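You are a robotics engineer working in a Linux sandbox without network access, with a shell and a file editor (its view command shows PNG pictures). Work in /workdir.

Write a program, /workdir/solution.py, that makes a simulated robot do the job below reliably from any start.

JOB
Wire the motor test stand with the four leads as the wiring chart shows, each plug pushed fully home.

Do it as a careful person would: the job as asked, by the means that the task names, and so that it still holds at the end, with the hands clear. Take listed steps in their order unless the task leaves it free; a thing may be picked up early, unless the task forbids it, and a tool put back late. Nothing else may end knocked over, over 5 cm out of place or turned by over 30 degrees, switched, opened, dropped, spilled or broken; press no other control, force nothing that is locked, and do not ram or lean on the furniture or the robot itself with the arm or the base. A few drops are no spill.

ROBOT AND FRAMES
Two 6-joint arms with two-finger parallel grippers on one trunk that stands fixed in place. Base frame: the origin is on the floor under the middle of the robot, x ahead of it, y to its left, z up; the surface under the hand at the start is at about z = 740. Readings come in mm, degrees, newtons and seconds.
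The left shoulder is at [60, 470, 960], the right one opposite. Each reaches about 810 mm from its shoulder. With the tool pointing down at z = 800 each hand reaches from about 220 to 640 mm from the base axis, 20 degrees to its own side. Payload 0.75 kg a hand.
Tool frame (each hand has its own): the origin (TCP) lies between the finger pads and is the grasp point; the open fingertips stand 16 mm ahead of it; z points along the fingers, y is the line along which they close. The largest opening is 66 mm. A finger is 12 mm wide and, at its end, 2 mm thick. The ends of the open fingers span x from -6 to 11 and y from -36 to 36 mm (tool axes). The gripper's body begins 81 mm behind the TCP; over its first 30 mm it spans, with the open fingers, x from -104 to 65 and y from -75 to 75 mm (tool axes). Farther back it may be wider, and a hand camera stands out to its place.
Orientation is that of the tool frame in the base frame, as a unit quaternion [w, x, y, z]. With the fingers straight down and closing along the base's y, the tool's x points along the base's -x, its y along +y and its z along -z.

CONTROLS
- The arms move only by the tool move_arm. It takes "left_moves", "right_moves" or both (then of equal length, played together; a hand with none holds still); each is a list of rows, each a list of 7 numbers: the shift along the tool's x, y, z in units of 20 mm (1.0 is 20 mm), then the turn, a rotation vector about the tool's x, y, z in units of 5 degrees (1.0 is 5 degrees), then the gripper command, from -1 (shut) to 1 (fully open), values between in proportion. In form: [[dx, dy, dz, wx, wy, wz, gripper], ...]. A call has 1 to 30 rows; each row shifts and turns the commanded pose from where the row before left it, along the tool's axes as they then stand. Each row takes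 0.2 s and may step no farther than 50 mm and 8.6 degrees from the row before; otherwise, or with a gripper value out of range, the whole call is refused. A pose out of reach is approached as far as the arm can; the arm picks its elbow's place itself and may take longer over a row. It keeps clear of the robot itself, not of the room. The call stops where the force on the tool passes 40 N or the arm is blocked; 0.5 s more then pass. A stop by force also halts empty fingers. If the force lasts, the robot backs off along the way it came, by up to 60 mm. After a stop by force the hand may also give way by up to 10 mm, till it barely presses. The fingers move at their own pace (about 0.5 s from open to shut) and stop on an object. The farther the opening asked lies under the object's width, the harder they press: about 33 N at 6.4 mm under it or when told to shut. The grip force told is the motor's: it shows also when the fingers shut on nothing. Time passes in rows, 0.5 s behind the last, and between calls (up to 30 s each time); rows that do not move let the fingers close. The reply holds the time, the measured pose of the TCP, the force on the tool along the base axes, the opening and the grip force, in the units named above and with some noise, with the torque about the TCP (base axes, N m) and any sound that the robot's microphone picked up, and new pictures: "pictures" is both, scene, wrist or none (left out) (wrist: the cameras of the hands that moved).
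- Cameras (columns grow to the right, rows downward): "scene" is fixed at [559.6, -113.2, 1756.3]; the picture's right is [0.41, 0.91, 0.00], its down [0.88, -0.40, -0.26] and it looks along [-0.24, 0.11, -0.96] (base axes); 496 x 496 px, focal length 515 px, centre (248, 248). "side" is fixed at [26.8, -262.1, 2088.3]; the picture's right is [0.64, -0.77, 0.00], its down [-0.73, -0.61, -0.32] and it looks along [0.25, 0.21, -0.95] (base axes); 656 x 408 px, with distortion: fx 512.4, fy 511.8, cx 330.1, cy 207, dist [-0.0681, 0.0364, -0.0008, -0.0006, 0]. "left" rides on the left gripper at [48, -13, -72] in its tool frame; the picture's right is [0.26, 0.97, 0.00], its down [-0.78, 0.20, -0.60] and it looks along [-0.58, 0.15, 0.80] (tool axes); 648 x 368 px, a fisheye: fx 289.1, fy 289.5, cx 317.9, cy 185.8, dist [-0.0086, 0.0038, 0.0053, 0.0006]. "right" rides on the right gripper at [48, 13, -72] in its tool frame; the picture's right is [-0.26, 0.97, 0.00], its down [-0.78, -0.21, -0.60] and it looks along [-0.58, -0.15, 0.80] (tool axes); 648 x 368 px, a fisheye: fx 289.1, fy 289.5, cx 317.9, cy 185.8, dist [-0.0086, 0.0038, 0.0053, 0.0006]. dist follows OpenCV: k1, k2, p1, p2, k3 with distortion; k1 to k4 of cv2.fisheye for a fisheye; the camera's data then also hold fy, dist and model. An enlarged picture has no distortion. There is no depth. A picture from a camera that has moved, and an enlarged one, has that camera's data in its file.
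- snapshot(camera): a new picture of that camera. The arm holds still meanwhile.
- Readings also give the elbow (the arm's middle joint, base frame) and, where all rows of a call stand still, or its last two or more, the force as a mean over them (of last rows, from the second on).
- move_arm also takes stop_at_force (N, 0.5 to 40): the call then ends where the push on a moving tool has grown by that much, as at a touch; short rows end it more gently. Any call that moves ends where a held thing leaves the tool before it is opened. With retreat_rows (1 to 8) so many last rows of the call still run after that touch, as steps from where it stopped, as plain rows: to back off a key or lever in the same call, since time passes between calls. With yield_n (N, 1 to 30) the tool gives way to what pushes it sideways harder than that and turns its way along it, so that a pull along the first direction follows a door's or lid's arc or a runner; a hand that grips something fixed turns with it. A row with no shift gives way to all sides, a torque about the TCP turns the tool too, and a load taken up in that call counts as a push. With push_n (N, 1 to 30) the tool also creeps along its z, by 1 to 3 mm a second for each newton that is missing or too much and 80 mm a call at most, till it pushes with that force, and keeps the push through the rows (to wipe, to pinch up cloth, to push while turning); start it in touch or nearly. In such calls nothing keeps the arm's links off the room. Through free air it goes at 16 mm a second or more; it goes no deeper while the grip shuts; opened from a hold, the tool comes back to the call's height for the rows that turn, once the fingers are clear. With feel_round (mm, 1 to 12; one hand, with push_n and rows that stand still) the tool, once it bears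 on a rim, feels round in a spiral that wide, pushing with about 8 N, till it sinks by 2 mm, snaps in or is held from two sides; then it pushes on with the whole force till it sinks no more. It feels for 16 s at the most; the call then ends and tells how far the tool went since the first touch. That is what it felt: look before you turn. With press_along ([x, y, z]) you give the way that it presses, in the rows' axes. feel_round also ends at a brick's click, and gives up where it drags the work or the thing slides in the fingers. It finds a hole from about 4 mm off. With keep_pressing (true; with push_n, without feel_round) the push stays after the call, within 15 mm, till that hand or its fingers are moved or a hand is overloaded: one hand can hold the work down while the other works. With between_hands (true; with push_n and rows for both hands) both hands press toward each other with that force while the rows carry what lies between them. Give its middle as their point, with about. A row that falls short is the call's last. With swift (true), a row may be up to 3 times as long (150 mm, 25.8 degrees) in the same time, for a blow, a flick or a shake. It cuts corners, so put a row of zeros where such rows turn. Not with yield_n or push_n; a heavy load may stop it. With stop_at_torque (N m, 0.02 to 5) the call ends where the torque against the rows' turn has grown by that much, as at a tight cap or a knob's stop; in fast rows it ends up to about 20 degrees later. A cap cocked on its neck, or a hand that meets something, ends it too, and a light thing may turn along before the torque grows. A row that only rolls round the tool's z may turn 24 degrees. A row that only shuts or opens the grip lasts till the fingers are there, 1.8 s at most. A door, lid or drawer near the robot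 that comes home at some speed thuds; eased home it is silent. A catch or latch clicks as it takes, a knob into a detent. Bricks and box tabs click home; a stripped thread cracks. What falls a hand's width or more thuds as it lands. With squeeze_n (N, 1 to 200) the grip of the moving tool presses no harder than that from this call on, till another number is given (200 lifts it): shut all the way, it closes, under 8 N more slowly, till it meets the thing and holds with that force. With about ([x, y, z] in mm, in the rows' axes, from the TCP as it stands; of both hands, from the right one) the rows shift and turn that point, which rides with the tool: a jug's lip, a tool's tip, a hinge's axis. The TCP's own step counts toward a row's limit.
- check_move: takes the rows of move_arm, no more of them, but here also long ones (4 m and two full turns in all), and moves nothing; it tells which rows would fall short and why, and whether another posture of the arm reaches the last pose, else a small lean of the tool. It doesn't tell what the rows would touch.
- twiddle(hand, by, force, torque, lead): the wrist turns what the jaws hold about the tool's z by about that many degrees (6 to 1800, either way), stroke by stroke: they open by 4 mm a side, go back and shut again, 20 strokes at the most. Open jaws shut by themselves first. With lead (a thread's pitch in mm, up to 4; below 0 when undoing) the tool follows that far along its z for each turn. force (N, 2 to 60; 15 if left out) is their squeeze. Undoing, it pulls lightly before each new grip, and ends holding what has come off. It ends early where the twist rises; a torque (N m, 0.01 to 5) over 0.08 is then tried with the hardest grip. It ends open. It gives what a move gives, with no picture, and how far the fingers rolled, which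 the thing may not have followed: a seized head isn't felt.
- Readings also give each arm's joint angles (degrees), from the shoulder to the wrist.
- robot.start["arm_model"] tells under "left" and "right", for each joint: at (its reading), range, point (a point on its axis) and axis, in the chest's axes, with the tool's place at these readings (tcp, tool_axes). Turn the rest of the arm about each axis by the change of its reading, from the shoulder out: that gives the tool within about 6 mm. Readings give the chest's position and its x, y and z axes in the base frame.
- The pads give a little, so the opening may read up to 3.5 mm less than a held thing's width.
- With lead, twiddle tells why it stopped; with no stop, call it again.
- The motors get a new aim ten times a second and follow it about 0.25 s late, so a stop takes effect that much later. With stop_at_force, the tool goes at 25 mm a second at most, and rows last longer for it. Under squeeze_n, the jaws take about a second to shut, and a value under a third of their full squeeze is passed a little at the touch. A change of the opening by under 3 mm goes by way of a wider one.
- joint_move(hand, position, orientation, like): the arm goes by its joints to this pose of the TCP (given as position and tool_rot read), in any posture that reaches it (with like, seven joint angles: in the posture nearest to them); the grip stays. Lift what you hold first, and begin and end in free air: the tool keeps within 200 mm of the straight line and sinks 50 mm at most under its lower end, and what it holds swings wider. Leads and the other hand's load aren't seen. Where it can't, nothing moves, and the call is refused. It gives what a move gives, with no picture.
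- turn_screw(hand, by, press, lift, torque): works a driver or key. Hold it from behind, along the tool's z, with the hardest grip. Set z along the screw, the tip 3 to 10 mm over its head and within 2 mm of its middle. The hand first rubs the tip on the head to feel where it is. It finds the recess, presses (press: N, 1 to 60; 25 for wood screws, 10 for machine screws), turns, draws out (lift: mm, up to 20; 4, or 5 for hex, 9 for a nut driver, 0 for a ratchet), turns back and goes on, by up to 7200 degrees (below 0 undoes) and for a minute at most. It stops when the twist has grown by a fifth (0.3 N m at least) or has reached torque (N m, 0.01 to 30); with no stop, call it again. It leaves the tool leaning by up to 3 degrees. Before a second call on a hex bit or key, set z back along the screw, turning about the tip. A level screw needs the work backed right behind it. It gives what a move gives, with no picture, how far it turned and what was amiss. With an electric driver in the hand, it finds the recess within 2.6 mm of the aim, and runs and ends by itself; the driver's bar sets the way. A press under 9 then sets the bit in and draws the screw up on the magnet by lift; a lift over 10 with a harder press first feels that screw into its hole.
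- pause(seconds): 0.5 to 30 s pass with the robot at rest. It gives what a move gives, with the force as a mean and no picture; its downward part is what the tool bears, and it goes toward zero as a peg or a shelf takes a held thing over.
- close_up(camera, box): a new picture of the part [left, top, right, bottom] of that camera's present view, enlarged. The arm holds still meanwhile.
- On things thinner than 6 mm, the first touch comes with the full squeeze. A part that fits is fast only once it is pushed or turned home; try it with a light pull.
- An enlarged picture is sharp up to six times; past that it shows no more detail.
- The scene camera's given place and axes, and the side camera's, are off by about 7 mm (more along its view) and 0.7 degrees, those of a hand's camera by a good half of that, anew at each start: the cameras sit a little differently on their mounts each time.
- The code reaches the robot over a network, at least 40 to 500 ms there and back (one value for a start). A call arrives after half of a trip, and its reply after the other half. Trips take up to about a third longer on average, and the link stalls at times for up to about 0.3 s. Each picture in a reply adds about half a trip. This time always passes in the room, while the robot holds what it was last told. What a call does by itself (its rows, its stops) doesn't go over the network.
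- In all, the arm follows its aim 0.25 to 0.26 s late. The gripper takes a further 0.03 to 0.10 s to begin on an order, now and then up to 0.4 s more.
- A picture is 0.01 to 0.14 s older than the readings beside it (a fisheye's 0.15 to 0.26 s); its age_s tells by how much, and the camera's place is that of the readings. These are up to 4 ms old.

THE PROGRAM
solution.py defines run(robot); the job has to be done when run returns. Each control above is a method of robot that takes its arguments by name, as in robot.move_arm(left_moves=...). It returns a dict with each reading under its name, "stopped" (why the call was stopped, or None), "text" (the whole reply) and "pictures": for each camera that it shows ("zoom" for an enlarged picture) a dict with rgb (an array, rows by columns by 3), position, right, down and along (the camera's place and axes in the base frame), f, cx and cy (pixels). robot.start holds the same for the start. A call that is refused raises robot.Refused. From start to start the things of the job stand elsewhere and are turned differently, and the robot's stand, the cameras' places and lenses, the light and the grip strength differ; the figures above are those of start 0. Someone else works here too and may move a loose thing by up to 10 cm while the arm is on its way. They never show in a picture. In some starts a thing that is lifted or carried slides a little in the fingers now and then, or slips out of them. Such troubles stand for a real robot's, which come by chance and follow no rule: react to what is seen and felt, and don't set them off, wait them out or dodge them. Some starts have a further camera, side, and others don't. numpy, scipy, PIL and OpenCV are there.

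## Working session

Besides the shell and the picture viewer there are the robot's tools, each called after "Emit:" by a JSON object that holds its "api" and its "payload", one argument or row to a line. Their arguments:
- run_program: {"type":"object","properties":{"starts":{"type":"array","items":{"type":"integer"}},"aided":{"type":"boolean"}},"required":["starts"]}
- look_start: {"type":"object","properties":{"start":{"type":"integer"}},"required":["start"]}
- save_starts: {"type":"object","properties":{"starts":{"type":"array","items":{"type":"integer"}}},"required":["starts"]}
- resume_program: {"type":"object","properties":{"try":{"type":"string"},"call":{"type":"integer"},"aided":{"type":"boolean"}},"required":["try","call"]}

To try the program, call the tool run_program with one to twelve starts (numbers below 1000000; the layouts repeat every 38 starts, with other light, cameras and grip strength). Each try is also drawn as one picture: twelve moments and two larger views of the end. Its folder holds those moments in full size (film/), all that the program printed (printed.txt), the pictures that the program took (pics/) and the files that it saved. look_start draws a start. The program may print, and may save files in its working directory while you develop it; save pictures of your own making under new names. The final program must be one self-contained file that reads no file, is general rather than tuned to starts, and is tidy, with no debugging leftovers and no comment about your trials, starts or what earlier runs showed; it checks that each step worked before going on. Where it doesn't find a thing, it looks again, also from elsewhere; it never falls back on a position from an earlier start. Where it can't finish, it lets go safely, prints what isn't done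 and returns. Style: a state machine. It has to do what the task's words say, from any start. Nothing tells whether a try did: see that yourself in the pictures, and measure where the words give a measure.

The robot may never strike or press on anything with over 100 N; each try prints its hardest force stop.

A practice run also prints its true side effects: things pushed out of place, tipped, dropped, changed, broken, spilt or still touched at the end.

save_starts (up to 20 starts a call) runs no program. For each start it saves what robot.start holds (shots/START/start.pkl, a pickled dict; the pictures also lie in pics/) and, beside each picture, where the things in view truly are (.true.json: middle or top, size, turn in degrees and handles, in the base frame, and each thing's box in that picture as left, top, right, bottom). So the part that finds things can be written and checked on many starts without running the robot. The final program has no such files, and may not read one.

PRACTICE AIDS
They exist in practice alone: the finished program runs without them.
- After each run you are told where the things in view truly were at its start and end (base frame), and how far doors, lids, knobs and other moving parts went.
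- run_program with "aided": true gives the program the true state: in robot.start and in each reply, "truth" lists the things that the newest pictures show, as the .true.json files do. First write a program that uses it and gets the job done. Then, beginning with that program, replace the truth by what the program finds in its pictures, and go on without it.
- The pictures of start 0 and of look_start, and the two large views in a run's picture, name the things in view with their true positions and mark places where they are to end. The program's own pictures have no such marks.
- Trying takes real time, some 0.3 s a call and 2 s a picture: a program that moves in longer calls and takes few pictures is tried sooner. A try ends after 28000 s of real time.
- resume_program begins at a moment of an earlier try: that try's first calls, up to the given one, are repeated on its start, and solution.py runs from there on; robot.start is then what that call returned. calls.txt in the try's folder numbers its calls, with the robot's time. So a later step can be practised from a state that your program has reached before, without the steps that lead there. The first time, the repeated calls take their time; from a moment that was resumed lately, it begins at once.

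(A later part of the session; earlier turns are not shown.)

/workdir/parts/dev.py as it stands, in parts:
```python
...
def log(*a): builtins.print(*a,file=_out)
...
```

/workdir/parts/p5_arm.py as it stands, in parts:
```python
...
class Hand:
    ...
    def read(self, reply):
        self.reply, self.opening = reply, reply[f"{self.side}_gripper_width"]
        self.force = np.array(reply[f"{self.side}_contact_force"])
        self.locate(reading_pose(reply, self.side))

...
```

Emit:
{"api": "run_program", "payload": {
  "starts": [0,9,2,6]
}}

```text
start 0: the program ran to its end; ended at 2215 s after 1563 calls; force stops 9, the hardest at 40 N; side effects: none; picture: runs/020_start0/film.png
truly, at the start (base frame, mm): orange lead middle [419.0, -125.0, 745.0]; orange plug middle [414.0, 78.0, 750.0], turned 1.0 degrees; orange plug middle [420.0, -328.0, 750.0], turned -179.0 degrees; grey lead middle [350.0, 179.0, 744.0]; grey plug middle [418.0, 349.0, 748.0], turned -23.0 degrees; grey plug middle [272.0, 15.0, 748.0], turned 150.0 degrees; yellow lead middle [307.0, -104.0, 743.0]; yellow plug middle [401.0, 129.0, 748.0], turned -31.0 degrees; yellow plug middle [237.0, -347.0, 748.0], turned 164.0 degrees; green lead middle [311.0, -19.0, 744.0]; green plug middle [281.0, 292.0, 747.0], turned 4.0 degrees; green plug middle [323.0, -330.0, 747.0], turned 175.0 degrees; wiring chart middle [736.0, -4.0, 873.0], turned -90.0 degrees
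truly, at the end (base frame, mm): orange lead middle [360.0, -75.0, 771.0]; orange plug middle [467.0, 6.0, 777.0], turned -92.0 degrees; orange plug middle [468.0, -155.0, 776.0], turned -90.0 degrees; grey lead middle [370.0, 254.0, 759.0]; grey plug middle [468.0, 320.0, 775.0], turned -91.0 degrees; grey plug middle [468.0, 185.0, 776.0], turned -90.0 degrees; yellow lead middle [358.0, -70.0, 762.0]; yellow plug middle [469.0, 65.0, 776.0], turned -90.0 degrees; yellow plug middle [468.0, -215.0, 775.0], turned -91.0 degrees; green lead middle [341.0, -63.0, 755.0]; green plug middle [468.0, 125.0, 776.0], turned -90.0 degrees; green plug middle [468.0, -275.0, 776.0], turned -91.0 degrees
Not done: the orange plug is not home in the servo drive.

start 9: the program ran to its end; ended at 5273 s after 3797 calls; force stops 23, the hardest at 51 N; side effects: none; picture: runs/020_start9/film.png
truly, at the start (base frame, mm): orange lead middle [433.0, -62.0, 745.0]; orange plug middle [455.0, 140.0, 750.0], turned -8.0 degrees; orange plug middle [428.0, -265.0, 750.0], turned -177.0 degrees; grey lead middle [362.0, 140.0, 744.0]; grey plug middle [340.0, 321.0, 748.0], turned 10.0 degrees; grey plug middle [368.0, -42.0, 748.0], turned -179.0 degrees; yellow lead middle [330.0, -37.0, 743.0]; yellow plug middle [310.0, 213.0, 748.0], turned 11.0 degrees; yellow plug middle [317.0, -289.0, 748.0], turned 176.0 degrees; green lead middle [398.0, -81.0, 743.0]; green plug middle [410.0, 231.0, 747.0], turned -2.0 degrees; green plug middle [384.0, -393.0, 747.0], turned 177.0 degrees
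truly, at the end (base frame, mm): orange lead middle [180.0, -151.0, 658.0]; orange plug middle [141.0, -155.0, 472.0], turned -89.0 degrees; orange plug middle [316.0, -163.0, 751.0], turned 85.0 degrees; grey lead middle [390.0, 296.0, 757.0]; grey plug middle [409.0, 215.0, 753.0], turned 164.0 degrees; grey plug middle [518.0, 370.0, 775.0], turned -89.0 degrees; yellow lead middle [379.0, -18.0, 750.0]; yellow plug middle [428.0, 32.0, 750.0], turned -101.0 degrees; yellow plug middle [517.0, -164.0, 776.0], turned -91.0 degrees; green lead middle [368.0, -23.0, 751.0]; green plug middle [399.0, 83.0, 751.0], turned 176.0 degrees; green plug middle [517.0, -224.0, 776.0], turned -91.0 degrees
Not done: the orange plug is not home in the servo drive.
Not done: the yellow plug is not home in the servo drive.
Not done: the green plug is not home in the servo drive.
Not done: the grey plug is not home in the servo drive.
Not done: the green plug is not home in the motor block.
Not done: the yellow plug is not home in the motor block.
Not done: the orange plug is not home in the motor block.

start 2: the program ran to its end; ended at 3476 s after 2941 calls; force stops 16, the hardest at 40 N; side effects: none; picture: runs/020_start2/film.png
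truly, at the start (base frame, mm): orange lead middle [434.0, -102.0, 745.0]; orange plug middle [450.0, 100.0, 750.0], turned -5.0 degrees; orange plug middle [414.0, -304.0, 750.0], turned 175.0 degrees; grey lead middle [371.0, 249.0, 744.0]; grey plug middle [334.0, 427.0, 748.0], turned 11.0 degrees; grey plug middle [407.0, 70.0, 748.0], turned -168.0 degrees; yellow lead middle [327.0, -116.0, 743.0]; yellow plug middle [282.0, 133.0, 748.0], turned 10.0 degrees; yellow plug middle [369.0, -366.0, 748.0], turned -170.0 degrees; green lead middle [264.0, -101.0, 743.0]; green plug middle [249.0, 211.0, 747.0], turned 2.0 degrees; green plug middle [274.0, -413.0, 747.0], turned -178.0 degrees; wiring chart middle [723.0, 41.0, 873.0], turned -91.0 degrees
truly, at the end (base frame, mm): orange lead middle [329.0, -76.0, 756.0]; orange plug middle [469.0, 5.0, 776.0], turned -91.0 degrees; orange plug middle [389.0, -175.0, 751.0], turned -98.0 degrees; grey lead middle [370.0, 255.0, 764.0]; grey plug middle [468.0, 320.0, 775.0], turned -91.0 degrees; grey plug middle [466.0, 185.0, 777.0], turned -90.0 degrees; yellow lead middle [351.0, -78.0, 760.0]; yellow plug middle [469.0, 65.0, 776.0], turned -90.0 degrees; yellow plug middle [469.0, -215.0, 775.0], turned -90.0 degrees; green lead middle [336.0, -76.0, 753.0]; green plug middle [468.0, 125.0, 775.0], turned -90.0 degrees; green plug middle [468.0, -275.0, 775.0], turned -90.0 degrees
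Not done: the grey plug is not home in the servo drive.
Not done: the orange plug is not home in the motor block.

start 6: the program ran to its end; ended at 2550 s after 2389 calls; force stops 11, the hardest at 40 N; side effects: none; picture: runs/020_start6/film.png
truly, at the start (base frame, mm): orange lead middle [396.0, -78.0, 745.0]; orange plug middle [419.0, 123.0, 750.0], turned -7.0 degrees; orange plug middle [369.0, -280.0, 750.0], turned 173.0 degrees; grey lead middle [428.0, 231.0, 744.0]; grey plug middle [407.0, 412.0, 748.0], turned 6.0 degrees; grey plug middle [446.0, 49.0, 748.0], turned -174.0 degrees; yellow lead middle [286.0, 5.0, 743.0]; yellow plug middle [308.0, 257.0, 748.0], turned -5.0 degrees; yellow plug middle [261.0, -247.0, 748.0], turned 175.0 degrees; green lead middle [332.0, 98.0, 743.0]; green plug middle [329.0, 410.0, 747.0], turned 0.0 degrees; green plug middle [331.0, -215.0, 747.0], turned -180.0 degrees; wiring chart middle [727.0, 78.0, 873.0], turned -89.0 degrees
truly, at the end (base frame, mm): orange lead middle [317.0, -52.0, 753.0]; orange plug middle [469.0, 5.0, 776.0], turned -90.0 degrees; orange plug middle [351.0, -187.0, 750.0], turned -127.0 degrees; grey lead middle [371.0, 250.0, 758.0]; grey plug middle [468.0, 320.0, 776.0], turned -90.0 degrees; grey plug middle [468.0, 185.0, 775.0], turned -90.0 degrees; yellow lead middle [353.0, -85.0, 755.0]; yellow plug middle [469.0, 65.0, 776.0], turned -90.0 degrees; yellow plug middle [469.0, -215.0, 775.0], turned -90.0 degrees; green lead middle [339.0, -70.0, 753.0]; green plug middle [468.0, 125.0, 776.0], turned -89.0 degrees; green plug middle [468.0, -275.0, 776.0], turned -90.0 degrees
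Not done: the orange plug is not home in the motor block.
```

```bash
cd /workdir; for k in 0 2 6 9; do echo == $k; grep -E "^STATE|PLAN|inspect|LAY" runs/020_start$k/log.txt | cut -c1-130 | wc -l; done;  grep -E "^STATE|PLAN|inspect|LAY" runs/020_start0/log.txt | cut -c1-130 | awk '/^STATE/{printf "%s ", $2; next}{print ""; print}'
```

```text
== 0
296
== 2
541
== 6
395
== 9
673
prepare find_devices survey choose 
  PLAN grey [282.  22. 741.] -> servo 0 left direct st -17 op 35 dep 4.8 roll 0 tilt 20 yaw 0 hind 0.0 cost 0.0 post 0.5 
approach choose 
  PLAN grey [281.  17. 745.] -> servo 0 left direct st -17 op 35 dep 4.8 roll 0 tilt 20 yaw 0 hind 0.0 cost 0.0 post -0.5 close
grasp carry align push release 
  [54] inspect grey 0.05 0.93: share 0.78 n 264 cost 4.6 [485.8 185.8 775.2] hd 0.3 [ 0.1 -0.5]

  [54] inspect grey 0.05 0.93: share 0.98 n 328 cost 0.0 [486.4  96.  774.9] hd 0.4 [0.3 0.5]
choose 
  PLAN grey [420. 345. 748.] -> jog b 0 left direct st -17 op 35 dep 4.8 roll 0 tilt 20 yaw 0 hind 0.0 cost 0.0 post -2.0 
approach choose 
  PLAN grey [442. 387. 746.] -> jog b 0 left direct st -17 op 35 dep 4.8 roll 0 tilt 20 yaw 0 hind 0.0 cost 0.0 post -3.0 close
grasp carry align push release 
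  [87] inspect grey -0.41 0.92: share 0.70 n 264 cost 12.3 [484.4 321.3 776.5] hd -0.6 [ 0.5 -1.9]

  [87] inspect grey -0.41 0.92: share 0.95 n 394 cost 0.1 [484.9 321.2 776. ] hd 0.3 [0.2 0.8]
choose 
  PLAN orange [ 427. -324.  748.] -> motor 0 right direct st -17 op 35 dep 7.2 roll 0 tilt 15 yaw 0 hind 0.0 cost 0.3 post 0.5 
approach choose 
  PLAN orange [ 428. -321.  748.] -> motor 0 right direct st -17 op 35 dep 7.2 roll 0 tilt 15 yaw 0 hind 0.0 cost 0.3 post -0.5 cl
grasp carry align push release 
  [124] inspect orange -0.41 0.82: share 0.79 n 268 cost 11.8 [ 486.  -153.2  775.8] hd -0.4 [-0.2 -1.9]

  [124] inspect orange -0.41 0.82: share 0.86 n 428 cost 0.0 [ 486.5 -213.1  775.5] hd 0.0 [-0.1  0.7]
choose 
  PLAN orange [420.  73. 750.] -> servo 0 right direct st -17 op 35 dep 3.9 roll -7 tilt 27 yaw 0 hind 0.0 cost 1.5 post -2.0 
approach choose 
  PLAN orange [419. 111. 752.] -> servo 0 left SHIFT st -42 op 17 dep 8.0 roll 0 tilt 0 yaw 0 hind 0.0 cost 10.0 post -2.7 close
grasp lay_down 
LAY at [390.    47.87 750.5 ] 104.38275264630053
approach survey choose 
  PLAN orange [333. 140. 751.] -> servo 1 left direct st -17 op 35 dep 6.8 roll 0 tilt 20 yaw 0 hind 0.0 cost 0.0 post 0.0 
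approach choose 
  PLAN orange [333. 138. 748.] -> servo 1 left direct st -17 op 35 dep 6.8 roll 0 tilt 20 yaw 0 hind 0.0 cost 0.0 post -1.0 close
grasp carry align push release 
  [178] inspect orange -1.48 0.96: share 0.86 n 271 cost 53.9 [485.1   5.8 775.6] hd 0.2 [-6.  -2.7]

  [178] inspect orange -1.48 0.96: share 0.95 n 368 cost 0.0 [486.3  95.7 775.1] hd 0.2 [0.  0.6]

  [179] inspect orange -1.54 0.99: share 0.85 n 266 cost 50.5 [484.7   6.6 775.3] hd 0.2 [-6.1 -2.7]

  [179] inspect orange -1.54 0.99: share 0.94 n 359 cost 0.0 [486.   96.6 774.5] hd 0.2 [-0.1  0.6]

  [180] inspect orange -1.56 0.97: share 0.83 n 242 cost 44.4 [484.9   5.1 775.3] hd 0.3 [-5.4 -2.7]

  [180] inspect orange -1.56 0.97: share 0.96 n 352 cost 0.0 [486.1  94.8 774.8] hd 0.2 [0.2 0.6]
choose 
  PLAN orange [468.   5. 774.] -> servo 2 left SHIFT st -17 op 35 dep 8.0 roll 0 tilt 20 yaw 0 hind 0.0 cost 8.2 post 1.3 close
grasp lay_down 
LAY at [390.   -69.02 750.5 ] -29.979260222210915
approach survey choose 
  PLAN yellow [392. 123. 743.] -> servo 0 left direct st -17 op 30 dep 4.3 roll 0 tilt 20 yaw 0 hind 0.0 cost 0.0 post 1.9 
approach choose 
  PLAN yellow [393. 122. 747.] -> servo 0 left direct st -17 op 30 dep 4.3 roll 0 tilt 20 yaw 0 hind 0.0 cost 0.0 post 0.9 close
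grasp carry align push release 
  [240] inspect yellow -1.06 0.97: share 0.83 n 249 cost 38.7 [485.4  65.6 775.4] hd 1.2 [-5.5 -1.9]

  [240] inspect yellow -1.06 0.97: share 0.95 n 546 cost 0.0 [486.3  95.7 774.9] hd 0.3 [0.2 0.4]

  [241] inspect yellow -1.00 0.96: share 0.86 n 238 cost 39.4 [485.2  66.5 775.5] hd 1.3 [-5.6 -1.7]

  [241] inspect yellow -1.00 0.96: share 0.98 n 556 cost 0.0 [486.1  96.8 775. ] hd 0.3 [0.  0.6]

  [242] inspect yellow -1.10 0.97: share 0.81 n 223 cost 31.5 [485.1  65.3 775.6] hd 1.2 [-4.7 -2.1]

  [242] inspect yellow -1.10 0.97: share 0.96 n 534 cost 0.0 [486.   95.1 775. ] hd 0.3 [0.3 0.4]
choose 
  PLAN yellow [ 247. -343.  748.] -> motor 0 right direct st -17 op 30 dep 3.2 roll 0 tilt 34 yaw 0 hind 0.0 cost 0.9 post 1.9 
approach choose 
  PLAN yellow [ 252. -324.  747.] -> motor 0 right direct st -17 op 30 dep 4.3 roll 0 tilt 20 yaw 0 hind 0.0 cost 0.1 post 0.9 clo
grasp carry align push release 
  [275] inspect yellow -0.49 0.87: share 0.79 n 221 cost 13.3 [ 486.4 -213.1  775.7] hd -0.5 [-3.2 -1. ]

  [275] inspect yellow -0.49 0.87: share 0.83 n 578 cost 0.0 [ 486.9 -213.3  775.4] hd 0.1 [-0.1  0.6]
choose 
  PLAN yellow [468.  65. 775.] -> servo 1 left direct st -17 op 30 dep 4.3 roll 0 tilt 20 yaw 0 hind 0.0 cost 0.0 post 0.0 
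approach choose 
  PLAN yellow [468.  64. 774.] -> servo 1 left direct st -17 op 30 dep 4.3 roll 0 tilt 20 yaw 0 hind 0.0 cost 0.0 post -1.0 close
grasp push release 
  [292] inspect yellow -0.36 0.97: share 0.77 n 248 cost 3.5 [486.2  65.8 775.5] hd 0.7 [-0.8 -1. ]

  [292] inspect yellow -0.36 0.97: share 0.95 n 549 cost 0.0 [486.4  95.8 775.1] hd 0.3 [0.1 0.5]
choose 
  PLAN green [287. 287. 744.] -> servo 0 left direct st -17 op 37 dep 3.3 roll 0 tilt 20 yaw 0 hind 0.0 cost 0.0 post 2.3 
approach choose 
  PLAN green [287. 285. 746.] -> servo 0 left direct st -17 op 37 dep 3.3 roll 0 tilt 20 yaw 0 hind 0.0 cost 0.0 post 1.3 close
grasp carry align push release 
  [324] inspect green 0.13 0.89: share 0.86 n 262 cost 7.1 [486.1 125.6 775.7] hd 0.3 [ 0.1 -1.4]

  [324] inspect green 0.13 0.89: share 0.90 n 529 cost 0.0 [486.   95.9 775.4] hd 0.2 [-0.   0.6]
choose 
  PLAN green [ 331. -327.  745.] -> motor 0 right direct st -17 op 37 dep 3.3 roll 0 tilt 20 yaw 0 hind 0.0 cost 0.0 post -2.0 
approach choose 
  PLAN green [ 332. -323.  745.] -> motor 0 right direct st -17 op 37 dep 3.3 roll 0 tilt 20 yaw 0 hind 0.0 cost 0.0 post -3.0 clo
grasp carry align push release 
  [355] inspect green 0.21 0.84: share 0.79 n 237 cost 7.5 [ 486.3 -273.5  775.4] hd -0.5 [-1.3 -0.4]

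  [355] inspect green 0.21 0.84: share 0.79 n 368 cost 0.1 [ 485.9 -213.9  775.1] hd 0.2 [-0.1  0.9]
choose 
  PLAN orange [351.  33. 749.] -> servo 3 left direct st -17 op 29 dep 2.3 roll 0 tilt 20 yaw 0 hind 0.2 cost 1.3 post 4.0 
approach choose 
  PLAN orange [388.  33. 749.] -> servo 3 left direct st -17 op 35 dep 2.3 roll 0 tilt 20 yaw 0 hind 0.4 cost 1.0 post 3.0 close
grasp carry align push align lay_down 
LAY at [390.     3.66 750.5 ] 31.62471631123893
approach survey choose 
  PLAN orange [426. 111. 746.] -> servo 4 left direct st -17 op 35 dep 2.3 roll 0 tilt 20 yaw 0 hind 0.7 cost 1.3 post 6.0 
approach choose 
  PLAN orange [426. 108. 749.] -> servo 4 left direct st -17 op 35 dep 2.3 roll 0 tilt 20 yaw 0 hind 0.8 cost 1.4 post 5.0 close
grasp carry align push release 
  [434] inspect orange -0.96 0.96: share 0.86 n 271 cost 40.0 [486.    5.5 775.6] hd 0.2 [-4.8 -2.7]

  [434] inspect orange -0.96 0.96: share 0.95 n 368 cost 0.0 [486.6  95.4 775.1] hd 0.2 [0.  0.5]

  [435] inspect orange -1.01 0.95: share 0.87 n 266 cost 37.8 [485.2   6.7 775.4] hd 0.2 [-4.9 -2.7]

  [435] inspect orange -1.01 0.95: share 0.94 n 357 cost 0.0 [485.9  96.6 774.6] hd 0.2 [-0.1  0.7]

  [436] inspect orange -0.98 0.97: share 0.84 n 247 cost 34.8 [485.6   4.7 775.6] hd 0.2 [-4.4 -2.8]

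  [436] inspect orange -0.98 0.97: share 0.97 n 349 cost 0.0 [486.2  94.4 775.1] hd 0.2 [0.2 0.6]
choose 
  PLAN orange [469.   5. 775.] -> servo 5 left SHIFT st -17 op 35 dep 8.0 roll 0 tilt 20 yaw 0 hind 0.0 cost 8.2 post 7.3 close
grasp lay_down 
LAY at [390.   -44.21 750.5 ] 0.06176775347668726
approach survey choose survey choose survey choose survey choose survey choose check 
  [480] inspect green 0.27 0.87: share 0.78 n 235 cost 3.8 [ 487.4 -273.5  775.1] hd -0.5 [-0.9  0.1]

  [480] inspect green 0.27 0.87: share 0.76 n 366 cost 0.1 [ 486.9 -213.7  775. ] hd 0.2 [-0.   0.8]

  [481] inspect yellow -0.61 0.93: share 0.81 n 220 cost 19.5 [ 486.2 -213.3  775.5] hd -1.5 [-4.   0.9]

  [481] inspect yellow -0.61 0.93: share 0.79 n 572 cost 0.1 [ 486.8 -213.6  775.5] hd 0.1 [-0.2  0.7]

  [482] inspect yellow -0.56 0.93: share 0.83 n 249 cost 23.0 [ 485.8 -213.3  775.4] hd -1.8 [-4.7  0.5]

  [482] inspect yellow -0.56 0.93: share 0.83 n 585 cost 0.1 [ 486.3 -213.5  775.2] hd -0.1 [-0.5  0.7]

  [483] inspect yellow -0.51 0.90: share 0.77 n 244 cost 28.9 [ 485.8 -214.7  775.8] hd -1.8 [-4.8  1.2]

  [483] inspect yellow -0.51 0.90: share 0.69 n 576 cost 0.1 [ 486.3 -214.8  775.9] hd 0.1 [0.1 1. ]

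  [484] inspect orange -0.16 0.83: share 0.83 n 270 cost 2.0 [ 486.3 -153.1  775.5] hd 0.3 [-0.2  0.1]

  [484] inspect orange -0.16 0.83: share 0.80 n 426 cost 0.1 [ 486.3 -213.1  776. ] hd -0.2 [-0.6  0.8]

  [485] inspect yellow 2.12 0.00: share 0.06 n 238 cost 1.6 [488.7  65.2 775.2] hd -0.7 [0.  0.5]

  [485] inspect yellow 2.12 0.00: share 0.91 n 529 cost 0.0 [486.4  95.9 775.2] hd 0.2 [0.  0.6]

  [486] inspect yellow -0.91 0.00: share 0.04 n 245 cost 10.7 [485.2  68.2 775.2] hd 2.3 [-0.1  0.6]

  [486] inspect yellow -0.91 0.00: share 0.94 n 555 cost 0.1 [486.   96.4 775. ] hd 0.3 [-0.2  0.9]

  [487] inspect yellow 0.58 0.00: share 0.04 n 246 cost 0.2 [486.4  64.7 775.4] hd 0.6 [0.4 0.5]

  [487] inspect yellow 0.58 0.00: share 0.89 n 535 cost 0.1 [485.6  94.8 775.5] hd 0.4 [0.4 0.7]

  [488] inspect green -0.85 0.96: share 0.83 n 265 cost 25.6 [485.2 126.8 775.2] hd -3.2 [0.7 1.8]

  [488] inspect green -0.85 0.96: share 0.93 n 526 cost 0.0 [486.2  96.3 775.2] hd 0.3 [0.2 0.6]

  [489] inspect green -0.85 0.98: share 0.88 n 254 cost 26.7 [484.9 127.2 774.6] hd -3.4 [-0.2  1.8]

  [489] inspect green -0.85 0.98: share 0.93 n 554 cost 0.0 [485.9  96.8 774.7] hd 0.3 [0.  0.6]

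  [490] inspect green -0.73 0.97: share 0.83 n 261 cost 21.1 [485.1 125.3 775.1] hd -3.1 [-0.2  1.6]

  [490] inspect green -0.73 0.97: share 0.92 n 533 cost 0.0 [486.   95.  775.2] hd 0.4 [0.3 0.5]

  [491] inspect grey 0.24 0.94: share 0.78 n 264 cost 9.9 [485.9 186.  775.1] hd 0.5 [ 0.2 -0.4]

  [491] inspect grey 0.24 0.94: share 0.92 n 324 cost 0.1 [485.9  96.  775.6] hd 0.2 [-0.2  0.8]

  [492] inspect grey -0.43 0.91: share 0.66 n 262 cost 14.9 [484.5 321.5 776.4] hd -0.5 [ 0.2 -1.9]

  [492] inspect grey -0.43 0.91: share 0.95 n 392 cost 0.0 [484.9 321.4 776. ] hd 0.4 [0.1 0.7]
choose 
  PLAN green [468. 126. 776.] -> servo 1 left direct st -22 op 37 dep 3.3 roll 0 tilt 20 yaw 0 hind 0.0 cost 0.5 post -1.0 close
grasp push release 
  [508] inspect green 0.32 0.93: share 0.83 n 263 cost 2.6 [486.6 125.9 775. ] hd -0.5 [-1.   0.7]

  [508] inspect green 0.32 0.93: share 0.93 n 527 cost 0.0 [486.4  96.1 774.9] hd 0.3 [0.1 0.6]
choose 
  PLAN yellow [ 469. -214.  776.] -> motor 1 right direct st -17 op 30 dep 4.3 roll 0 tilt 20 yaw 0 hind 0.0 cost 0.2 post 2.9 
approach choose 
  PLAN yellow [ 470. -213.  774.] -> motor 1 right direct st -22 op 30 dep 4.3 roll 0 tilt 20 yaw 0 hind 0.0 cost 0.5 post 1.9 clo
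grasp push release 
  [518] inspect yellow -0.75 0.88: share 0.81 n 222 cost 5.1 [ 486.  -213.4  775.6] hd -0.8 [-1.6 -0.6]

  [518] inspect yellow -0.75 0.88: share 0.78 n 577 cost 0.1 [ 486.8 -213.5  775.3] hd 0.1 [-0.2  0.7]

  [519] inspect yellow -0.77 0.92: share 0.83 n 250 cost 4.3 [ 485.6 -213.4  775.4] hd -0.7 [-1.7 -0.8]

  [519] inspect yellow -0.77 0.92: share 0.83 n 585 cost 0.1 [ 486.4 -213.4  774.9] hd -0.1 [-0.5  0.7]

  [520] inspect yellow -0.63 0.90: share 0.81 n 247 cost 6.1 [ 485.7 -214.4  776.3] hd -0.8 [-1.4 -0.3]

  [520] inspect yellow -0.63 0.90: share 0.71 n 578 cost 0.1 [ 486.4 -214.6  776. ] hd 0.1 [0.1 1. ]
choose 
  PLAN yellow [ 469. -214.  776.] -> motor 2 right SHIFT st -17 op 30 dep 5.8 roll 0 tilt 20 yaw 0 hind 0.0 cost 8.2 post 4.2 clos
grasp lay_down 
LAY at [ 390.   -286.88  748.  ] -0.738722079442817
approach survey choose 
  PLAN yellow [352.  52. 750.] -> servo 2 left SHIFT st -17 op 30 dep 7.5 roll 0 tilt 0 yaw 0 hind 0.0 cost 7.0 post 5.2 
approach choose 
  PLAN yellow [351.  50. 749.] -> servo 2 left SHIFT st -17 op 30 dep 7.5 roll 0 tilt 0 yaw 0 hind 0.0 cost 7.0 post 4.2 close
grasp lay_down 
LAY at [390.    59.42 748.  ] -61.01414135388384
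approach choose 
  PLAN yellow [382.  71. 748.] -> servo 3 left direct st -17 op 30 dep 4.3 roll 0 tilt 20 yaw 0 hind 0.0 cost 0.0 post 5.9 close
grasp carry align push release 
  [572] inspect yellow -0.13 0.95: share 0.84 n 248 cost 2.0 [486.6  65.7 775.4] hd 0.2 [ 0.2 -0.4]

  [572] inspect yellow -0.13 0.95: share 0.89 n 552 cost 0.0 [486.6  95.7 775. ] hd 0.3 [0.1 0.6]
choose 
  PLAN yellow [ 457. -238.  746.] -> motor 3 right direct st -17 op 30 dep 4.3 roll 0 tilt 20 yaw 0 hind 0.0 cost 0.0 post 4.0 
approach choose 
  PLAN yellow [ 451. -235.  746.] -> motor 3 right direct st -17 op 30 dep 4.3 roll 0 tilt 20 yaw 0 hind 0.0 cost 0.0 post 3.0 clo
grasp carry align push release 
  [604] inspect yellow -0.52 0.89: share 0.80 n 220 cost 23.8 [ 485.7 -213.1  775.7] hd -1.3 [-4.1 -1.2]

  [604] inspect yellow -0.52 0.89: share 0.81 n 573 cost 0.1 [ 486.3 -213.4  775.2] hd 0.1 [-0.2  0.8]

  [605] inspect yellow -0.48 0.89: share 0.83 n 250 cost 24.9 [ 486.  -213.7  776. ] hd -1.2 [-4.5 -1.8]

  [605] inspect yellow -0.48 0.89: share 0.85 n 584 cost 0.1 [ 486.5 -213.8  775.4] hd -0.0 [-0.5  0.7]
choose survey choose survey choose survey choose survey choose survey choose check 
  [646] inspect grey -0.86 0.97: share 0.64 n 260 cost 4.9 [484.3 321.2 776. ] hd -0.4 [ 0.7 -0. ]

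  [646] inspect grey -0.86 0.97: share 0.95 n 395 cost 0.0 [485.1 321.  775.7] hd 0.3 [0.1 0.7]

  [647] inspect grey -0.26 0.81: share 0.70 n 255 cost 28.5 [484.5 322.1 776.3] hd -0.7 [-2.1 -1.9]

  [647] inspect grey -0.26 0.81: share 0.91 n 393 cost 0.1 [484.8 322.1 776.3] hd 0.3 [0.  0.8]

  [648] inspect grey 0.21 0.96: share 0.78 n 267 cost 9.1 [485.9 185.7 775.3] hd 0.5 [ 0.2 -0.4]

  [648] inspect grey 0.21 0.96: share 0.92 n 326 cost 0.0 [486.   95.8 775.7] hd 0.2 [-0.1  0.8]

  [649] inspect green 0.28 0.93: share 0.88 n 262 cost 0.6 [486.3 125.8 775.5] hd 0.1 [-0.2  0.1]

  [649] inspect green 0.28 0.93: share 0.91 n 528 cost 0.0 [486.1  95.9 775.4] hd 0.2 [-0.   0.7]

  [650] inspect yellow -0.09 0.97: share 0.84 n 248 cost 2.1 [486.1  65.9 775.5] hd 0.1 [ 0.2 -0.4]

  [650] inspect yellow -0.09 0.97: share 0.89 n 552 cost 0.0 [486.1  95.9 775.1] hd 0.3 [0.1 0.6]

  [651] inspect orange -0.17 0.83: share 0.80 n 240 cost 1.7 [ 486.7 -153.3  775.6] hd 0.4 [-0.  -0.1]

  [651] inspect orange -0.17 0.83: share 0.86 n 416 cost 0.1 [ 486.6 -213.4  776. ] hd -0.3 [-0.6  0.7]

  [652] inspect yellow -0.48 0.88: share 0.78 n 220 cost 23.6 [ 486.2 -213.   775.8] hd -1.3 [-4.  -1.4]

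  [652] inspect yellow -0.48 0.88: share 0.77 n 575 cost 0.1 [ 486.7 -213.3  775.3] hd 0.1 [-0.2  0.8]

  [653] inspect green 0.22 0.86: share 0.78 n 239 cost 4.5 [ 486.9 -273.6  775.3] hd -0.4 [-0.7 -0.3]

  [653] inspect green 0.22 0.86: share 0.80 n 366 cost 0.1 [ 486.5 -213.9  775. ] hd 0.2 [-0.1  0.8]
finish 
```

```bash
cd /workdir; cat > pushes.py <<'E'
import sys,re
f=sys.argv[1]; sel=[int(a) for a in sys.argv[2:]]
L=open(f'runs/{f}/log.txt').read().split('\n'); n=0; on=False; plan=''
for i,l in enumerate(L):
    if l.startswith('  PLAN'): plan=l[7:100]
    if l.startswith('STATE push'): n+=1; on=not sel or n in sel; on and print('---',n,plan)
    elif l.startswith('STATE') and 'release' not in l: on=False
    if on:
        if l.startswith('REL'): print('      ',l[:130])
        elif re.match(r'   \d',l): print(re.sub(r' at \[.*?\]','',l)[:200])
        elif 'inspect' in l or l.startswith('STATE'): print(l[:100])
E
python pushes.py 020_start0 1 4
```

```text
--- 1 grey [281.  17. 745.] -> servo 0 left direct st -17 op 35 dep 4.8 roll 0 tilt 20 yaw 0 hind 0
STATE push
       REL [-7.92 -0.18 -0.11] [-0.36  0.3  -0.03] held [-15.97   0.17  17.45] [-1.    0.44  0.14]
   202.2 l err [-0.3 -0.1  0.2] F [-5.4  3.4  2.1] w 19.5 g 33.8  
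   203.2 l err [-0.8 -0.3 -0.2] F [-7.6  6.4  1.9] w 19.5 g 33.2  
   204.3 l err [-0.3  1.1 -0.8] F [-8.3  7.   3. ] w 19.5 g 33.3  
       REL [-3.24  1.14 -0.7 ] [-0.39  0.15 -0.13] held [-15.94   0.18  17.41] [-0.83  0.45  0.18]
   205.8 l err [1.6 1.2 0.3] F [-3.7  4.1  2.7] w 19.5 g 33.1  
       REL [0.28 1.13 0.66] [-0.2  -0.73  0.02] held [-15.97   0.17  17.47] [-0.88  0.46  0.14]
   207.3 l err [-0.9  0.9 -0.5] F [-7.4  7.   3.3] w 19.5 g 33.1  
       REL [0.5  1.05 0.33] [-0.13 -1.01  0.07] held [-16.07   0.15  17.38] [-0.86  0.18  0.09]
   208.8 l err [-1.1 -0.8 -0.9] F [-8.1  5.1  2.9] w 19.5 g 33.3  
       REL [ 0.06 -0.94 -0.64] [-0.76 -0.6  -0.04] held [-15.95   0.15  17.39] [-0.86  0.43  0.1 ]
   210.3 l err [ 0.2 -0.9  0.2] F [-8.5  7.3  2.2] w 19.5 g 33.0  
       REL [ 1.16 -0.99  0.11] [-0.45  0.12 -0.19] held [-15.89   0.15  17.6 ] [-0.86  1.02  0.11]
   211.8 l err [-0.8 -0.9 -0.3] F [-5.7  2.3  1.6] w 19.5 g 33.3  
       REL [ 1.23 -1.12 -0.13] [-0.35 -0.12 -0.33] held [-15.98   0.11  17.49] [-0.8   0.72  0.03]
   213.2 l err [-0.1 -0.5 -0.7] F [-5.5  3.7  1.7] w 19.5 g 33.3  
       REL [ 1.85 -0.28 -0.32] [-0.25 -0.04 -0.06] held [-15.89   0.14  17.57] [-0.82  0.98  0.09]
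   214.7 l err [-0.3 -0.5 -0.6] F [-4.8  3.7  2.1] w 19.5 g 33.1  
       REL [ 1.89 -0.22 -0.36] [-0.21 -0.    0.02] held [-15.86   0.14  17.56] [-0.82  1.02  0.11]
   216.2 l err [-0.3 -0.5 -0.5] F [-8.9  4.4  2.5] w 19.5 g 32.6  
       REL [ 2.07 -0.16 -0.42] [-0.2   0.03  0.07] held [-15.86   0.13  17.6 ] [-0.84  1.07  0.08]
   217.7 l err [-0.3 -0.5 -0.6] F [-7.6  4.7  2.3] w 19.5 g 32.5  
       REL [ 2.16 -0.22 -0.4 ] [-0.16  0.05  0.08] held [-15.85   0.13  17.59] [-0.81  1.07  0.08]
   219.1 l err [-0.3 -0.5 -0.6] F [-9.3  6.2  1.1] w 19.5 g 32.9  
       REL [ 2.16 -0.19 -0.34] [-0.04  0.08  0.02] held [-15.85   0.12  17.54] [-0.77  1.01  0.06]
   220.7 l err [ 0.1 -0.5 -0.2] F [-10.9   6.6   2.3] w 19.5 g 33.0  
       REL [ 2.51 -0.14 -0.21] [ 0.08 -0.08  0.02] held [-15.92   0.11  17.45] [-0.73  0.8   0.02]
   222.2 l err [-0.2 -0.3 -0.5] F [-9.5  3.7  2.7] w 19.5 g 33.1  
       REL [ 3.47 -0.21 -0.56] [-0.11  0.24 -0.06] held [-15.84   0.18  17.7 ] [-0.76  1.2   0.13]
   223.7 l err [-0.9 -0.1 -0.2] F [-9.5  4.2  4.1] w 19.5 g 33.1  
       REL [ 3.75 -0.44 -0.77] [-0.06  0.47 -0.27] held [-15.76   0.22  17.81] [-0.7   1.44  0.19]
   225.2 l err [ 0.2  0.1 -0.1] F [-5.4  1.3  4.1] w 19.5 g 33.3  
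       REL [ 5.31 -0.42 -0.28] [-0.21 -0.36 -0.16] held [-15.87   0.16  17.47] [-0.61  0.91  0.12]
   226.7 l err [ 0.2 -0.1 -0.9] F [-3.8 -3.5  5.3] w 19.5 g 33.6  
       REL [ 6.52 -0.49 -0.48] [-0.7  -0.39 -0.18] held [-15.83   0.17  17.56] [-0.63  1.06  0.11]
   228.2 l err [-1.1  0.1 -0.4] F [-9.6  2.3  7.3] w 19.5 g 32.6  
       REL [ 6.65 -0.49 -0.51] [-0.65 -0.4  -0.37] held [-15.85   0.17  17.58] [-0.61  1.03  0.13]
   229.7 l err [-0.8  0.1 -0.4] F [-5.8 -2.8  7.4] w 19.5 g 32.9  
       REL [ 7.28 -0.54 -0.48] [-1.02 -0.43 -0.23] held [-15.84   0.18  17.53] [-0.64  0.97  0.13]
   231.2 l err [-1.5  0.1 -0.5] F [-6.3  0.6  7.3] w 19.5 g 33.2  
       REL [ 7.53 -0.58 -0.28] [-1.1  -0.77 -0.32] held [-15.9    0.15  17.38] [-0.65  0.7   0.1 ]
   232.7 l err [-0.1  0.4 -0.9] F [-5.5 -0.6  6.6] w 19.5 g 32.4  
       REL [ 9.12 -0.58 -0.28] [-1.23 -1.27 -0.67] held [-15.89   0.15  17.41] [-0.63  0.74  0.12]
   234.2 l err [-0.7  0.6 -1. ] F [-7.7 -0.2  6.3] w 19.5 g 32.9  ['heard: snap']
       REL [10.34 -0.55 -0.26] [-1.71 -1.31 -0.65] held [-15.88   0.15  17.39] [-0.56  0.71  0.12]
   235.7 l err [-1.3  0.4 -1. ] F [-7.6  0.   5.2] w 19.5 g 32.8  
       REL [11.15 -0.56 -0.22] [-1.88 -1.38 -0.65] held [-15.88   0.16  17.37] [-0.55  0.68  0.14]
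   237.2 l err [-1.3  0.5 -1.4] F [-8.1 -0.6  9.8] w 19.5 g 33.2  
       REL [11.3  -0.56 -0.22] [-2.01 -1.73 -0.69] held [-15.88   0.16  17.36] [-0.5   0.65  0.15]
STATE release
   238.7 l err [-1.3  0.4 -1.1] F [-12.8  10.5   6.7] w 19.5 g 33.2  
   239.9 l err [-0.6 -0.7 -2.6] F [-7.   6.   3.6] w 35.4 g 0.2  
   241.5 l err [ 3.  -2.5 -2.9] F [ 7.9 -8.2 -5. ] w 35.4 g 0.0  
   243.9 l err [-4.   0.5 -1.9] F [-0.6  1.  -5.1] w 35.4 g 0.1  
   246.7 l err [ 0.7 -1.3  0. ] F [-10.8   7.7  -0.8] w 66.0 g 0.1  
  [54] inspect grey 0.05 0.93: share 0.78 n 264 cost 4.6 [485.8 185.8 775.2] hd 0.3 [ 0.1 -0.5]
  [54] inspect grey 0.05 0.93: share 0.98 n 328 cost 0.0 [486.4  96.  774.9] hd 0.4 [0.3 0.5]
--- 4 orange [333. 138. 748.] -> servo 1 left direct st -17 op 35 dep 6.8 roll 0 tilt 20 yaw 0 hind
STATE push
       REL [-7.98 -1.96  0.08] [-0.19  0.4  -0.18] held [-18.13   0.14  15.4 ] [0.22 0.47 0.49]
   537.5 l err [-1.  -1.6  0.3] F [-8.3 11.9  1.9] w 19.8 g 33.0  ['stops so far: 1, the hardest at 40 N']
   538.4 l err [0.  0.1 0.2] F [-4.5  5.6  1.1] w 19.8 g 32.7  ['stops so far: 1, the hardest at 40 N']
   539.4 l err [ 1.1 -0.   0.7] F [-0.6 -1.3  2.1] w 19.8 g 33.2  ['stops so far: 1, the hardest at 40 N']
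       REL [-1.19 -0.18  1.29] [-0.24 -0.62 -0.14] held [-18.13   0.14  15.39] [0.23 0.46 0.48]
   540.9 l err [-0.8  0.   0.2] F [-4.5  5.8  2.6] w 19.8 g 32.5  ['stops so far: 1, the hardest at 40 N']
       REL [-1.18  0.02  0.71] [-0.42 -0.49  0.04] held [-18.14   0.15  15.37] [0.24 0.42 0.5 ]
   542.4 l err [0.6 1.  0.1] F [-6.5  8.   3.3] w 19.8 g 32.9  ['stops so far: 1, the hardest at 40 N']
       REL [-0.02  1.13  0.32] [-0.45 -0.43  0.2 ] held [-18.13   0.13  15.38] [0.22 0.45 0.47]
   543.9 l err [-0.6  0.7 -0.8] F [-7.2  7.4  3.6] w 19.8 g 32.5  ['stops so far: 1, the hardest at 40 N']
       REL [ 0.2   0.89 -0.29] [-0.51 -0.46  0.13] held [-18.12   0.13  15.38] [0.19 0.47 0.47]
   545.4 l err [ 0.   0.  -0.5] F [-10.7  13.6   4.5] w 19.8 g 33.1  ['stops so far: 1, the hardest at 40 N']
       REL [ 0.75 -0.04  0.19] [-0.47 -0.76 -0.05] held [-18.15   0.12  15.36] [0.22 0.38 0.43]
   546.9 l err [-0.8 -0.1 -0.6] F [-7.9  9.6  4.2] w 19.8 g 32.4  ['stops so far: 1, the hardest at 40 N']
       REL [ 0.94 -0.05  0.16] [-0.49 -0.78 -0.04] held [-18.14   0.13  15.36] [0.2  0.4  0.45]
   548.4 l err [-0.7 -0.3 -0.7] F [-13.5  16.3   5.4] w 19.8 g 32.9  ['stops so far: 1, the hardest at 40 N']
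       REL [ 1.14 -0.08  0.07] [-0.42 -0.76  0.02] held [-18.14   0.14  15.37] [0.22 0.4  0.45]
   549.9 l err [-0.9 -0.3 -0.7] F [-12.1  18.7   4.6] w 19.8 g 33.3  ['stops so far: 1, the hardest at 40 N']
       REL [ 1.25 -0.09  0.05] [-0.42 -0.77  0.04] held [-18.13   0.14  15.37] [0.2  0.41 0.47]
   551.4 l err [-0.7 -0.3 -0.7] F [-14.4  18.5   5.2] w 19.8 g 32.8  ['stops so far: 1, the hardest at 40 N']
       REL [ 1.44 -0.1   0.  ] [-0.35 -0.74  0.1 ] held [-18.12   0.16  15.38] [0.23 0.42 0.49]
   552.9 l err [-0.8 -0.2 -0.6] F [-14.3  18.3   6.2] w 19.8 g 32.4  ['stops so far: 1, the hardest at 40 N']
       REL [ 1.62 -0.09  0.  ] [-0.38 -0.76  0.1 ] held [-18.12   0.15  15.37] [0.2  0.41 0.48]
   554.4 l err [ 0.  -0.5 -0.5] F [-16.   19.6   6.7] w 19.8 g 33.2  ['stops so far: 1, the hardest at 40 N']
       REL [ 2.39 -0.17  0.03] [-0.24 -0.75  0.16] held [-18.11   0.13  15.34] [0.18 0.37 0.44]
   555.9 l err [-0.4 -0.5 -0.2] F [-14.   19.8   7.2] w 19.8 g 32.6  ['stops so far: 1, the hardest at 40 N']
       REL [ 2.64 -0.15 -0.  ] [-0.25 -0.74  0.22] held [-18.11   0.15  15.36] [0.17 0.38 0.47]
   557.4 l err [-1.2 -0.2 -0.3] F [-9.2  8.8  7.4] w 19.8 g 33.0  ['stops so far: 1, the hardest at 40 N']
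       REL [ 2.91 -0.13 -0.07] [-0.23 -0.63 -0.04] held [-18.1    0.16  15.35] [0.15 0.38 0.49]
   558.9 l err [ 0.7  0.  -0.7] F [-8.3  7.8  7.7] w 19.8 g 33.3  ['stops so far: 1, the hardest at 40 N']
       REL [ 5.1  -0.08  0.14] [-0.74 -0.76  0.04] held [-18.11   0.14  15.28] [0.1  0.26 0.47]
   560.4 l err [-1.   0.  -0.8] F [-5.8  1.7  8.6] w 19.8 g 33.1  ['stops so far: 1, the hardest at 40 N']
       REL [5.85 0.   0.14] [-0.97 -0.88 -0.11] held [-18.12   0.15  15.26] [0.09 0.21 0.47]
   561.9 l err [-1.5  0.2 -1.1] F [-5.6  2.6  7.8] w 19.8 g 33.2  ['stops so far: 1, the hardest at 40 N']
       REL [6.   0.   0.14] [-0.95 -0.97 -0.27] held [-18.13   0.15  15.23] [0.08 0.13 0.49]
   563.5 l err [-0.5  0.  -1.9] F [-0.3 -4.7  9.9] w 19.8 g 32.8  ['stops so far: 1, the hardest at 40 N']
       REL [ 6.55 -0.21  0.19] [-1.38 -2.93 -0.27] held [-18.19   0.31  14.55] [-0.19 -1.56  0.96]
   565.0 l err [-1.6  0.3 -1.7] F [-8.2  5.7  8. ] w 19.8 g 32.7  ['stops so far: 1, the hardest at 40 N']
       REL [ 6.56 -0.23  0.2 ] [-1.37 -2.98 -0.29] held [-18.19   0.33  14.52] [-0.16 -1.61  0.97]
   566.5 l err [-1.4  0.3 -1.9] F [-12.3   8.8  10. ] w 19.8 g 32.8  ['stops so far: 1, the hardest at 40 N']
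       REL [ 6.64 -0.37  0.18] [-1.64 -3.29 -0.27] held [-18.22   0.33  14.35] [-0.22 -2.12  0.99]
   568.1 l err [-1.5  0.3 -2.7] F [-2.3 -4.7 11. ] w 19.8 g 32.9  ['stops so far: 1, the hardest at 40 N']
       REL [ 6.75 -0.36  0.25] [-2.22 -4.27 -0.15] held [-18.22   0.39  13.9 ] [-0.4  -3.15  1.15]
   569.6 l err [-1.7  0.4 -3. ] F [-8.6  4.5  9.6] w 19.8 g 32.7  ['stops so far: 1, the hardest at 40 N']
       REL [ 6.86 -0.19  0.3 ] [-2.31 -4.76 -0.22] held [-18.25   0.42  13.67] [-0.42 -3.74  1.2 ]
   571.0 l err [-1.9  0.2 -3. ] F [-16.   14.4  10.5] w 19.8 g 33.6  ['stops so far: 1, the hardest at 40 N']
       REL [ 6.91 -0.19  0.3 ] [-2.4  -4.74 -0.25] held [-18.24   0.42  13.65] [-0.45 -3.79  1.2 ]
   572.6 l err [-1.8  0.3 -3.3] F [-9.3  2.2 10.7] w 19.8 g 32.6  ['stops so far: 1, the hardest at 40 N']
       REL [ 6.99 -0.32  0.29] [-2.74 -5.21 -0.45] held [-18.23   0.44  13.32] [-0.58 -4.59  1.24]
   574.0 l err [-1.9  0.5 -3.1] F [-19.8  19.9  11.5] w 19.8 g 33.1  ['stops so far: 1, the hardest at 40 N']
       REL [ 7.06 -0.44  0.3 ] [-2.85 -5.38 -0.65] held [-18.24   0.43  13.21] [-0.65 -4.88  1.24]
   575.6 l err [-1.6  0.6 -3.3] F [-19.8  16.1  13.3] w 19.8 g 32.5  ['stops so far: 1, the hardest at 40 N']
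       REL [ 7.16 -0.47  0.33] [-3.09 -5.54 -0.6 ] held [-18.23   0.44  13.08] [-0.68 -5.21  1.24]
   577.2 l err [-1.6  0.6 -3.6] F [-12.2   6.7  11.8] w 19.8 g 32.8  ['stops so far: 1, the hardest at 40 N']
       REL [ 7.5  -0.66  0.36] [-3.41 -6.01 -0.9 ] held [-18.23   0.48  12.81] [-0.8  -5.92  1.34]
   578.7 l err [-1.6  1.  -3.6] F [-18.2  13.5  12.8] w 19.8 g 33.4  ['stops so far: 1, the hardest at 40 N']
       REL [ 8.27 -0.63  0.45] [-3.58 -6.18 -0.87] held [-18.21   0.48  12.72] [-0.83 -6.02  1.37]
   580.2 l err [-1.   0.7 -3.8] F [-8.4 -0.7 12.5] w 20.1 g 33.1  ['stops so far: 1, the hardest at 40 N']
       REL [ 9.02 -0.61  0.58] [-4.41 -7.33 -0.46] held [-18.16   0.52  12.15] [-0.99 -7.42  1.42]
   581.9 l err [-1.6  0.9 -4.3] F [-13.7   6.6  13.1] w 20.1 g 33.4  ['heard: snap', 'stops so far: 1, the hardest at 40 N']
       REL [ 9.48 -0.46  0.66] [-4.72 -7.49 -0.96] held [-18.13   0.52  11.95] [-1.09 -7.94  1.46]
   583.4 l err [-1.8  0.7 -4.5] F [-12.7   3.6  14.2] w 20.1 g 32.8  ['stops so far: 1, the hardest at 40 N']
       REL [ 9.57 -0.58  0.65] [-5.2  -7.38 -0.75] held [-18.11   0.54  11.8 ] [-1.09 -8.26  1.5 ]
   584.9 l err [-1.7  0.7 -4.6] F [-17.5  12.   14. ] w 20.1 g 32.9  ['stops so far: 1, the hardest at 40 N']
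       REL [ 9.6  -0.82  0.64] [-5.37 -7.42 -0.64] held [-18.11   0.55  11.72] [-1.1  -8.44  1.55]
   586.4 l err [-1.9  0.9 -4.5] F [-10.2   1.3  16.5] w 20.1 g 33.6  ['stops so far: 1, the hardest at 40 N']
       REL [ 9.62 -0.71  0.65] [-5.51 -7.57 -0.55] held [-18.06   0.63  11.55] [-1.04 -8.78  1.79]
   587.9 l err [-2.4  0.8 -4.6] F [-16.6   9.   16.4] w 20.1 g 32.8  ['stops so far: 1, the hardest at 40 N']
       REL [ 9.63 -0.59  0.65] [-5.62 -7.63 -0.53] held [-18.04   0.67  11.48] [-1.04 -8.94  1.93]
   589.4 l err [-1.3  0.8 -4.7] F [-26.1  21.4  18.2] w 20.1 g 33.1  ['stops so far: 1, the hardest at 40 N']
       REL [ 9.69 -0.77  0.64] [-5.67 -7.67 -0.57] held [-17.99   0.8   11.26] [-0.9  -9.35  2.39]
   590.9 l err [-1.7  0.9 -4.4] F [-26.1  20.9  16.5] w 20.1 g 33.0  ['stops so far: 1, the hardest at 40 N']
       REL [ 9.68 -0.73  0.66] [-5.85 -7.63 -0.49] held [-17.98   0.81  11.23] [-0.95 -9.41  2.4 ]
   592.3 l err [-2.1  1.3 -3.9] F [ 0.4 -0.9  2.2] w 20.1 g 32.8 STOP stopped in row 1 (left hand): the force on the tool passed its limit at 40 N (the readings are from after the stop); the commanded
       REL [ 9.66 -0.27  0.69] [-5.82 -7.41 -0.39] held [-17.98   0.77  11.2 ] [-0.97 -9.48  2.45]
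STATE release
   593.8 l err [-2.2  1.4 -3.9] F [ 1.5 -0.9  1.9] w 20.1 g 32.9  ['stops so far: 2, the hardest at 40 N']
   595.0 l err [-1.5  1.4 -3.6] F [-1.7  3.3  0.4] w 35.1 g 0.2  ['stops so far: 2, the hardest at 40 N']
   596.5 l err [-0.1  0.4 -3.6] F [ 13.1 -16.   -5.5] w 35.1 g 0.0  ['stops so far: 2, the hardest at 40 N']
   598.9 l err [-2.2  1.2 -0.9] F [ 0.1  1.  -6.2] w 35.1 g 0.0  ['stops so far: 2, the hardest at 40 N']
   602.1 l err [ 1.8 -1.4 -0.3] F [-8.9  9.4 -1.7] w 66.0 g 0.0  ['stops so far: 2, the hardest at 40 N']
  [178] inspect orange -1.48 0.96: share 0.86 n 271 cost 53.9 [485.1   5.8 775.6] hd 0.2 [-6.  -2.7]
  [178] inspect orange -1.48 0.96: share 0.95 n 368 cost 0.0 [486.3  95.7 775.1] hd 0.2 [0.  0.6]
   604.6 l err [ 0.5 -1.   1.6] F [ 13.9 -17.4   1.6] w 66.0 g 0.0  ['stops so far: 2, the hardest at 40 N']
  [179] inspect orange -1.54 0.99: share 0.85 n 266 cost 50.5 [484.7   6.6 775.3] hd 0.2 [-6.1 -2.7]
  [179] inspect orange -1.54 0.99: share 0.94 n 359 cost 0.0 [486.   96.6 774.5] hd 0.2 [-0.1  0.6]
   607.8 l err [ 0.  -0.1 -1.5] F [ 15.2 -20.9   2.5] w 66.0 g 0.0  ['stops so far: 2, the hardest at 40 N']
  [180] inspect orange -1.56 0.97: share 0.83 n 242 cost 44.4 [484.9   5.1 775.3] hd 0.3 [-5.4 -2.7]
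  [180] inspect orange -1.56 0.97: share 0.96 n 352 cost 0.0 [486.1  94.8 774.8] hd 0.2 [0.2 0.6]
```

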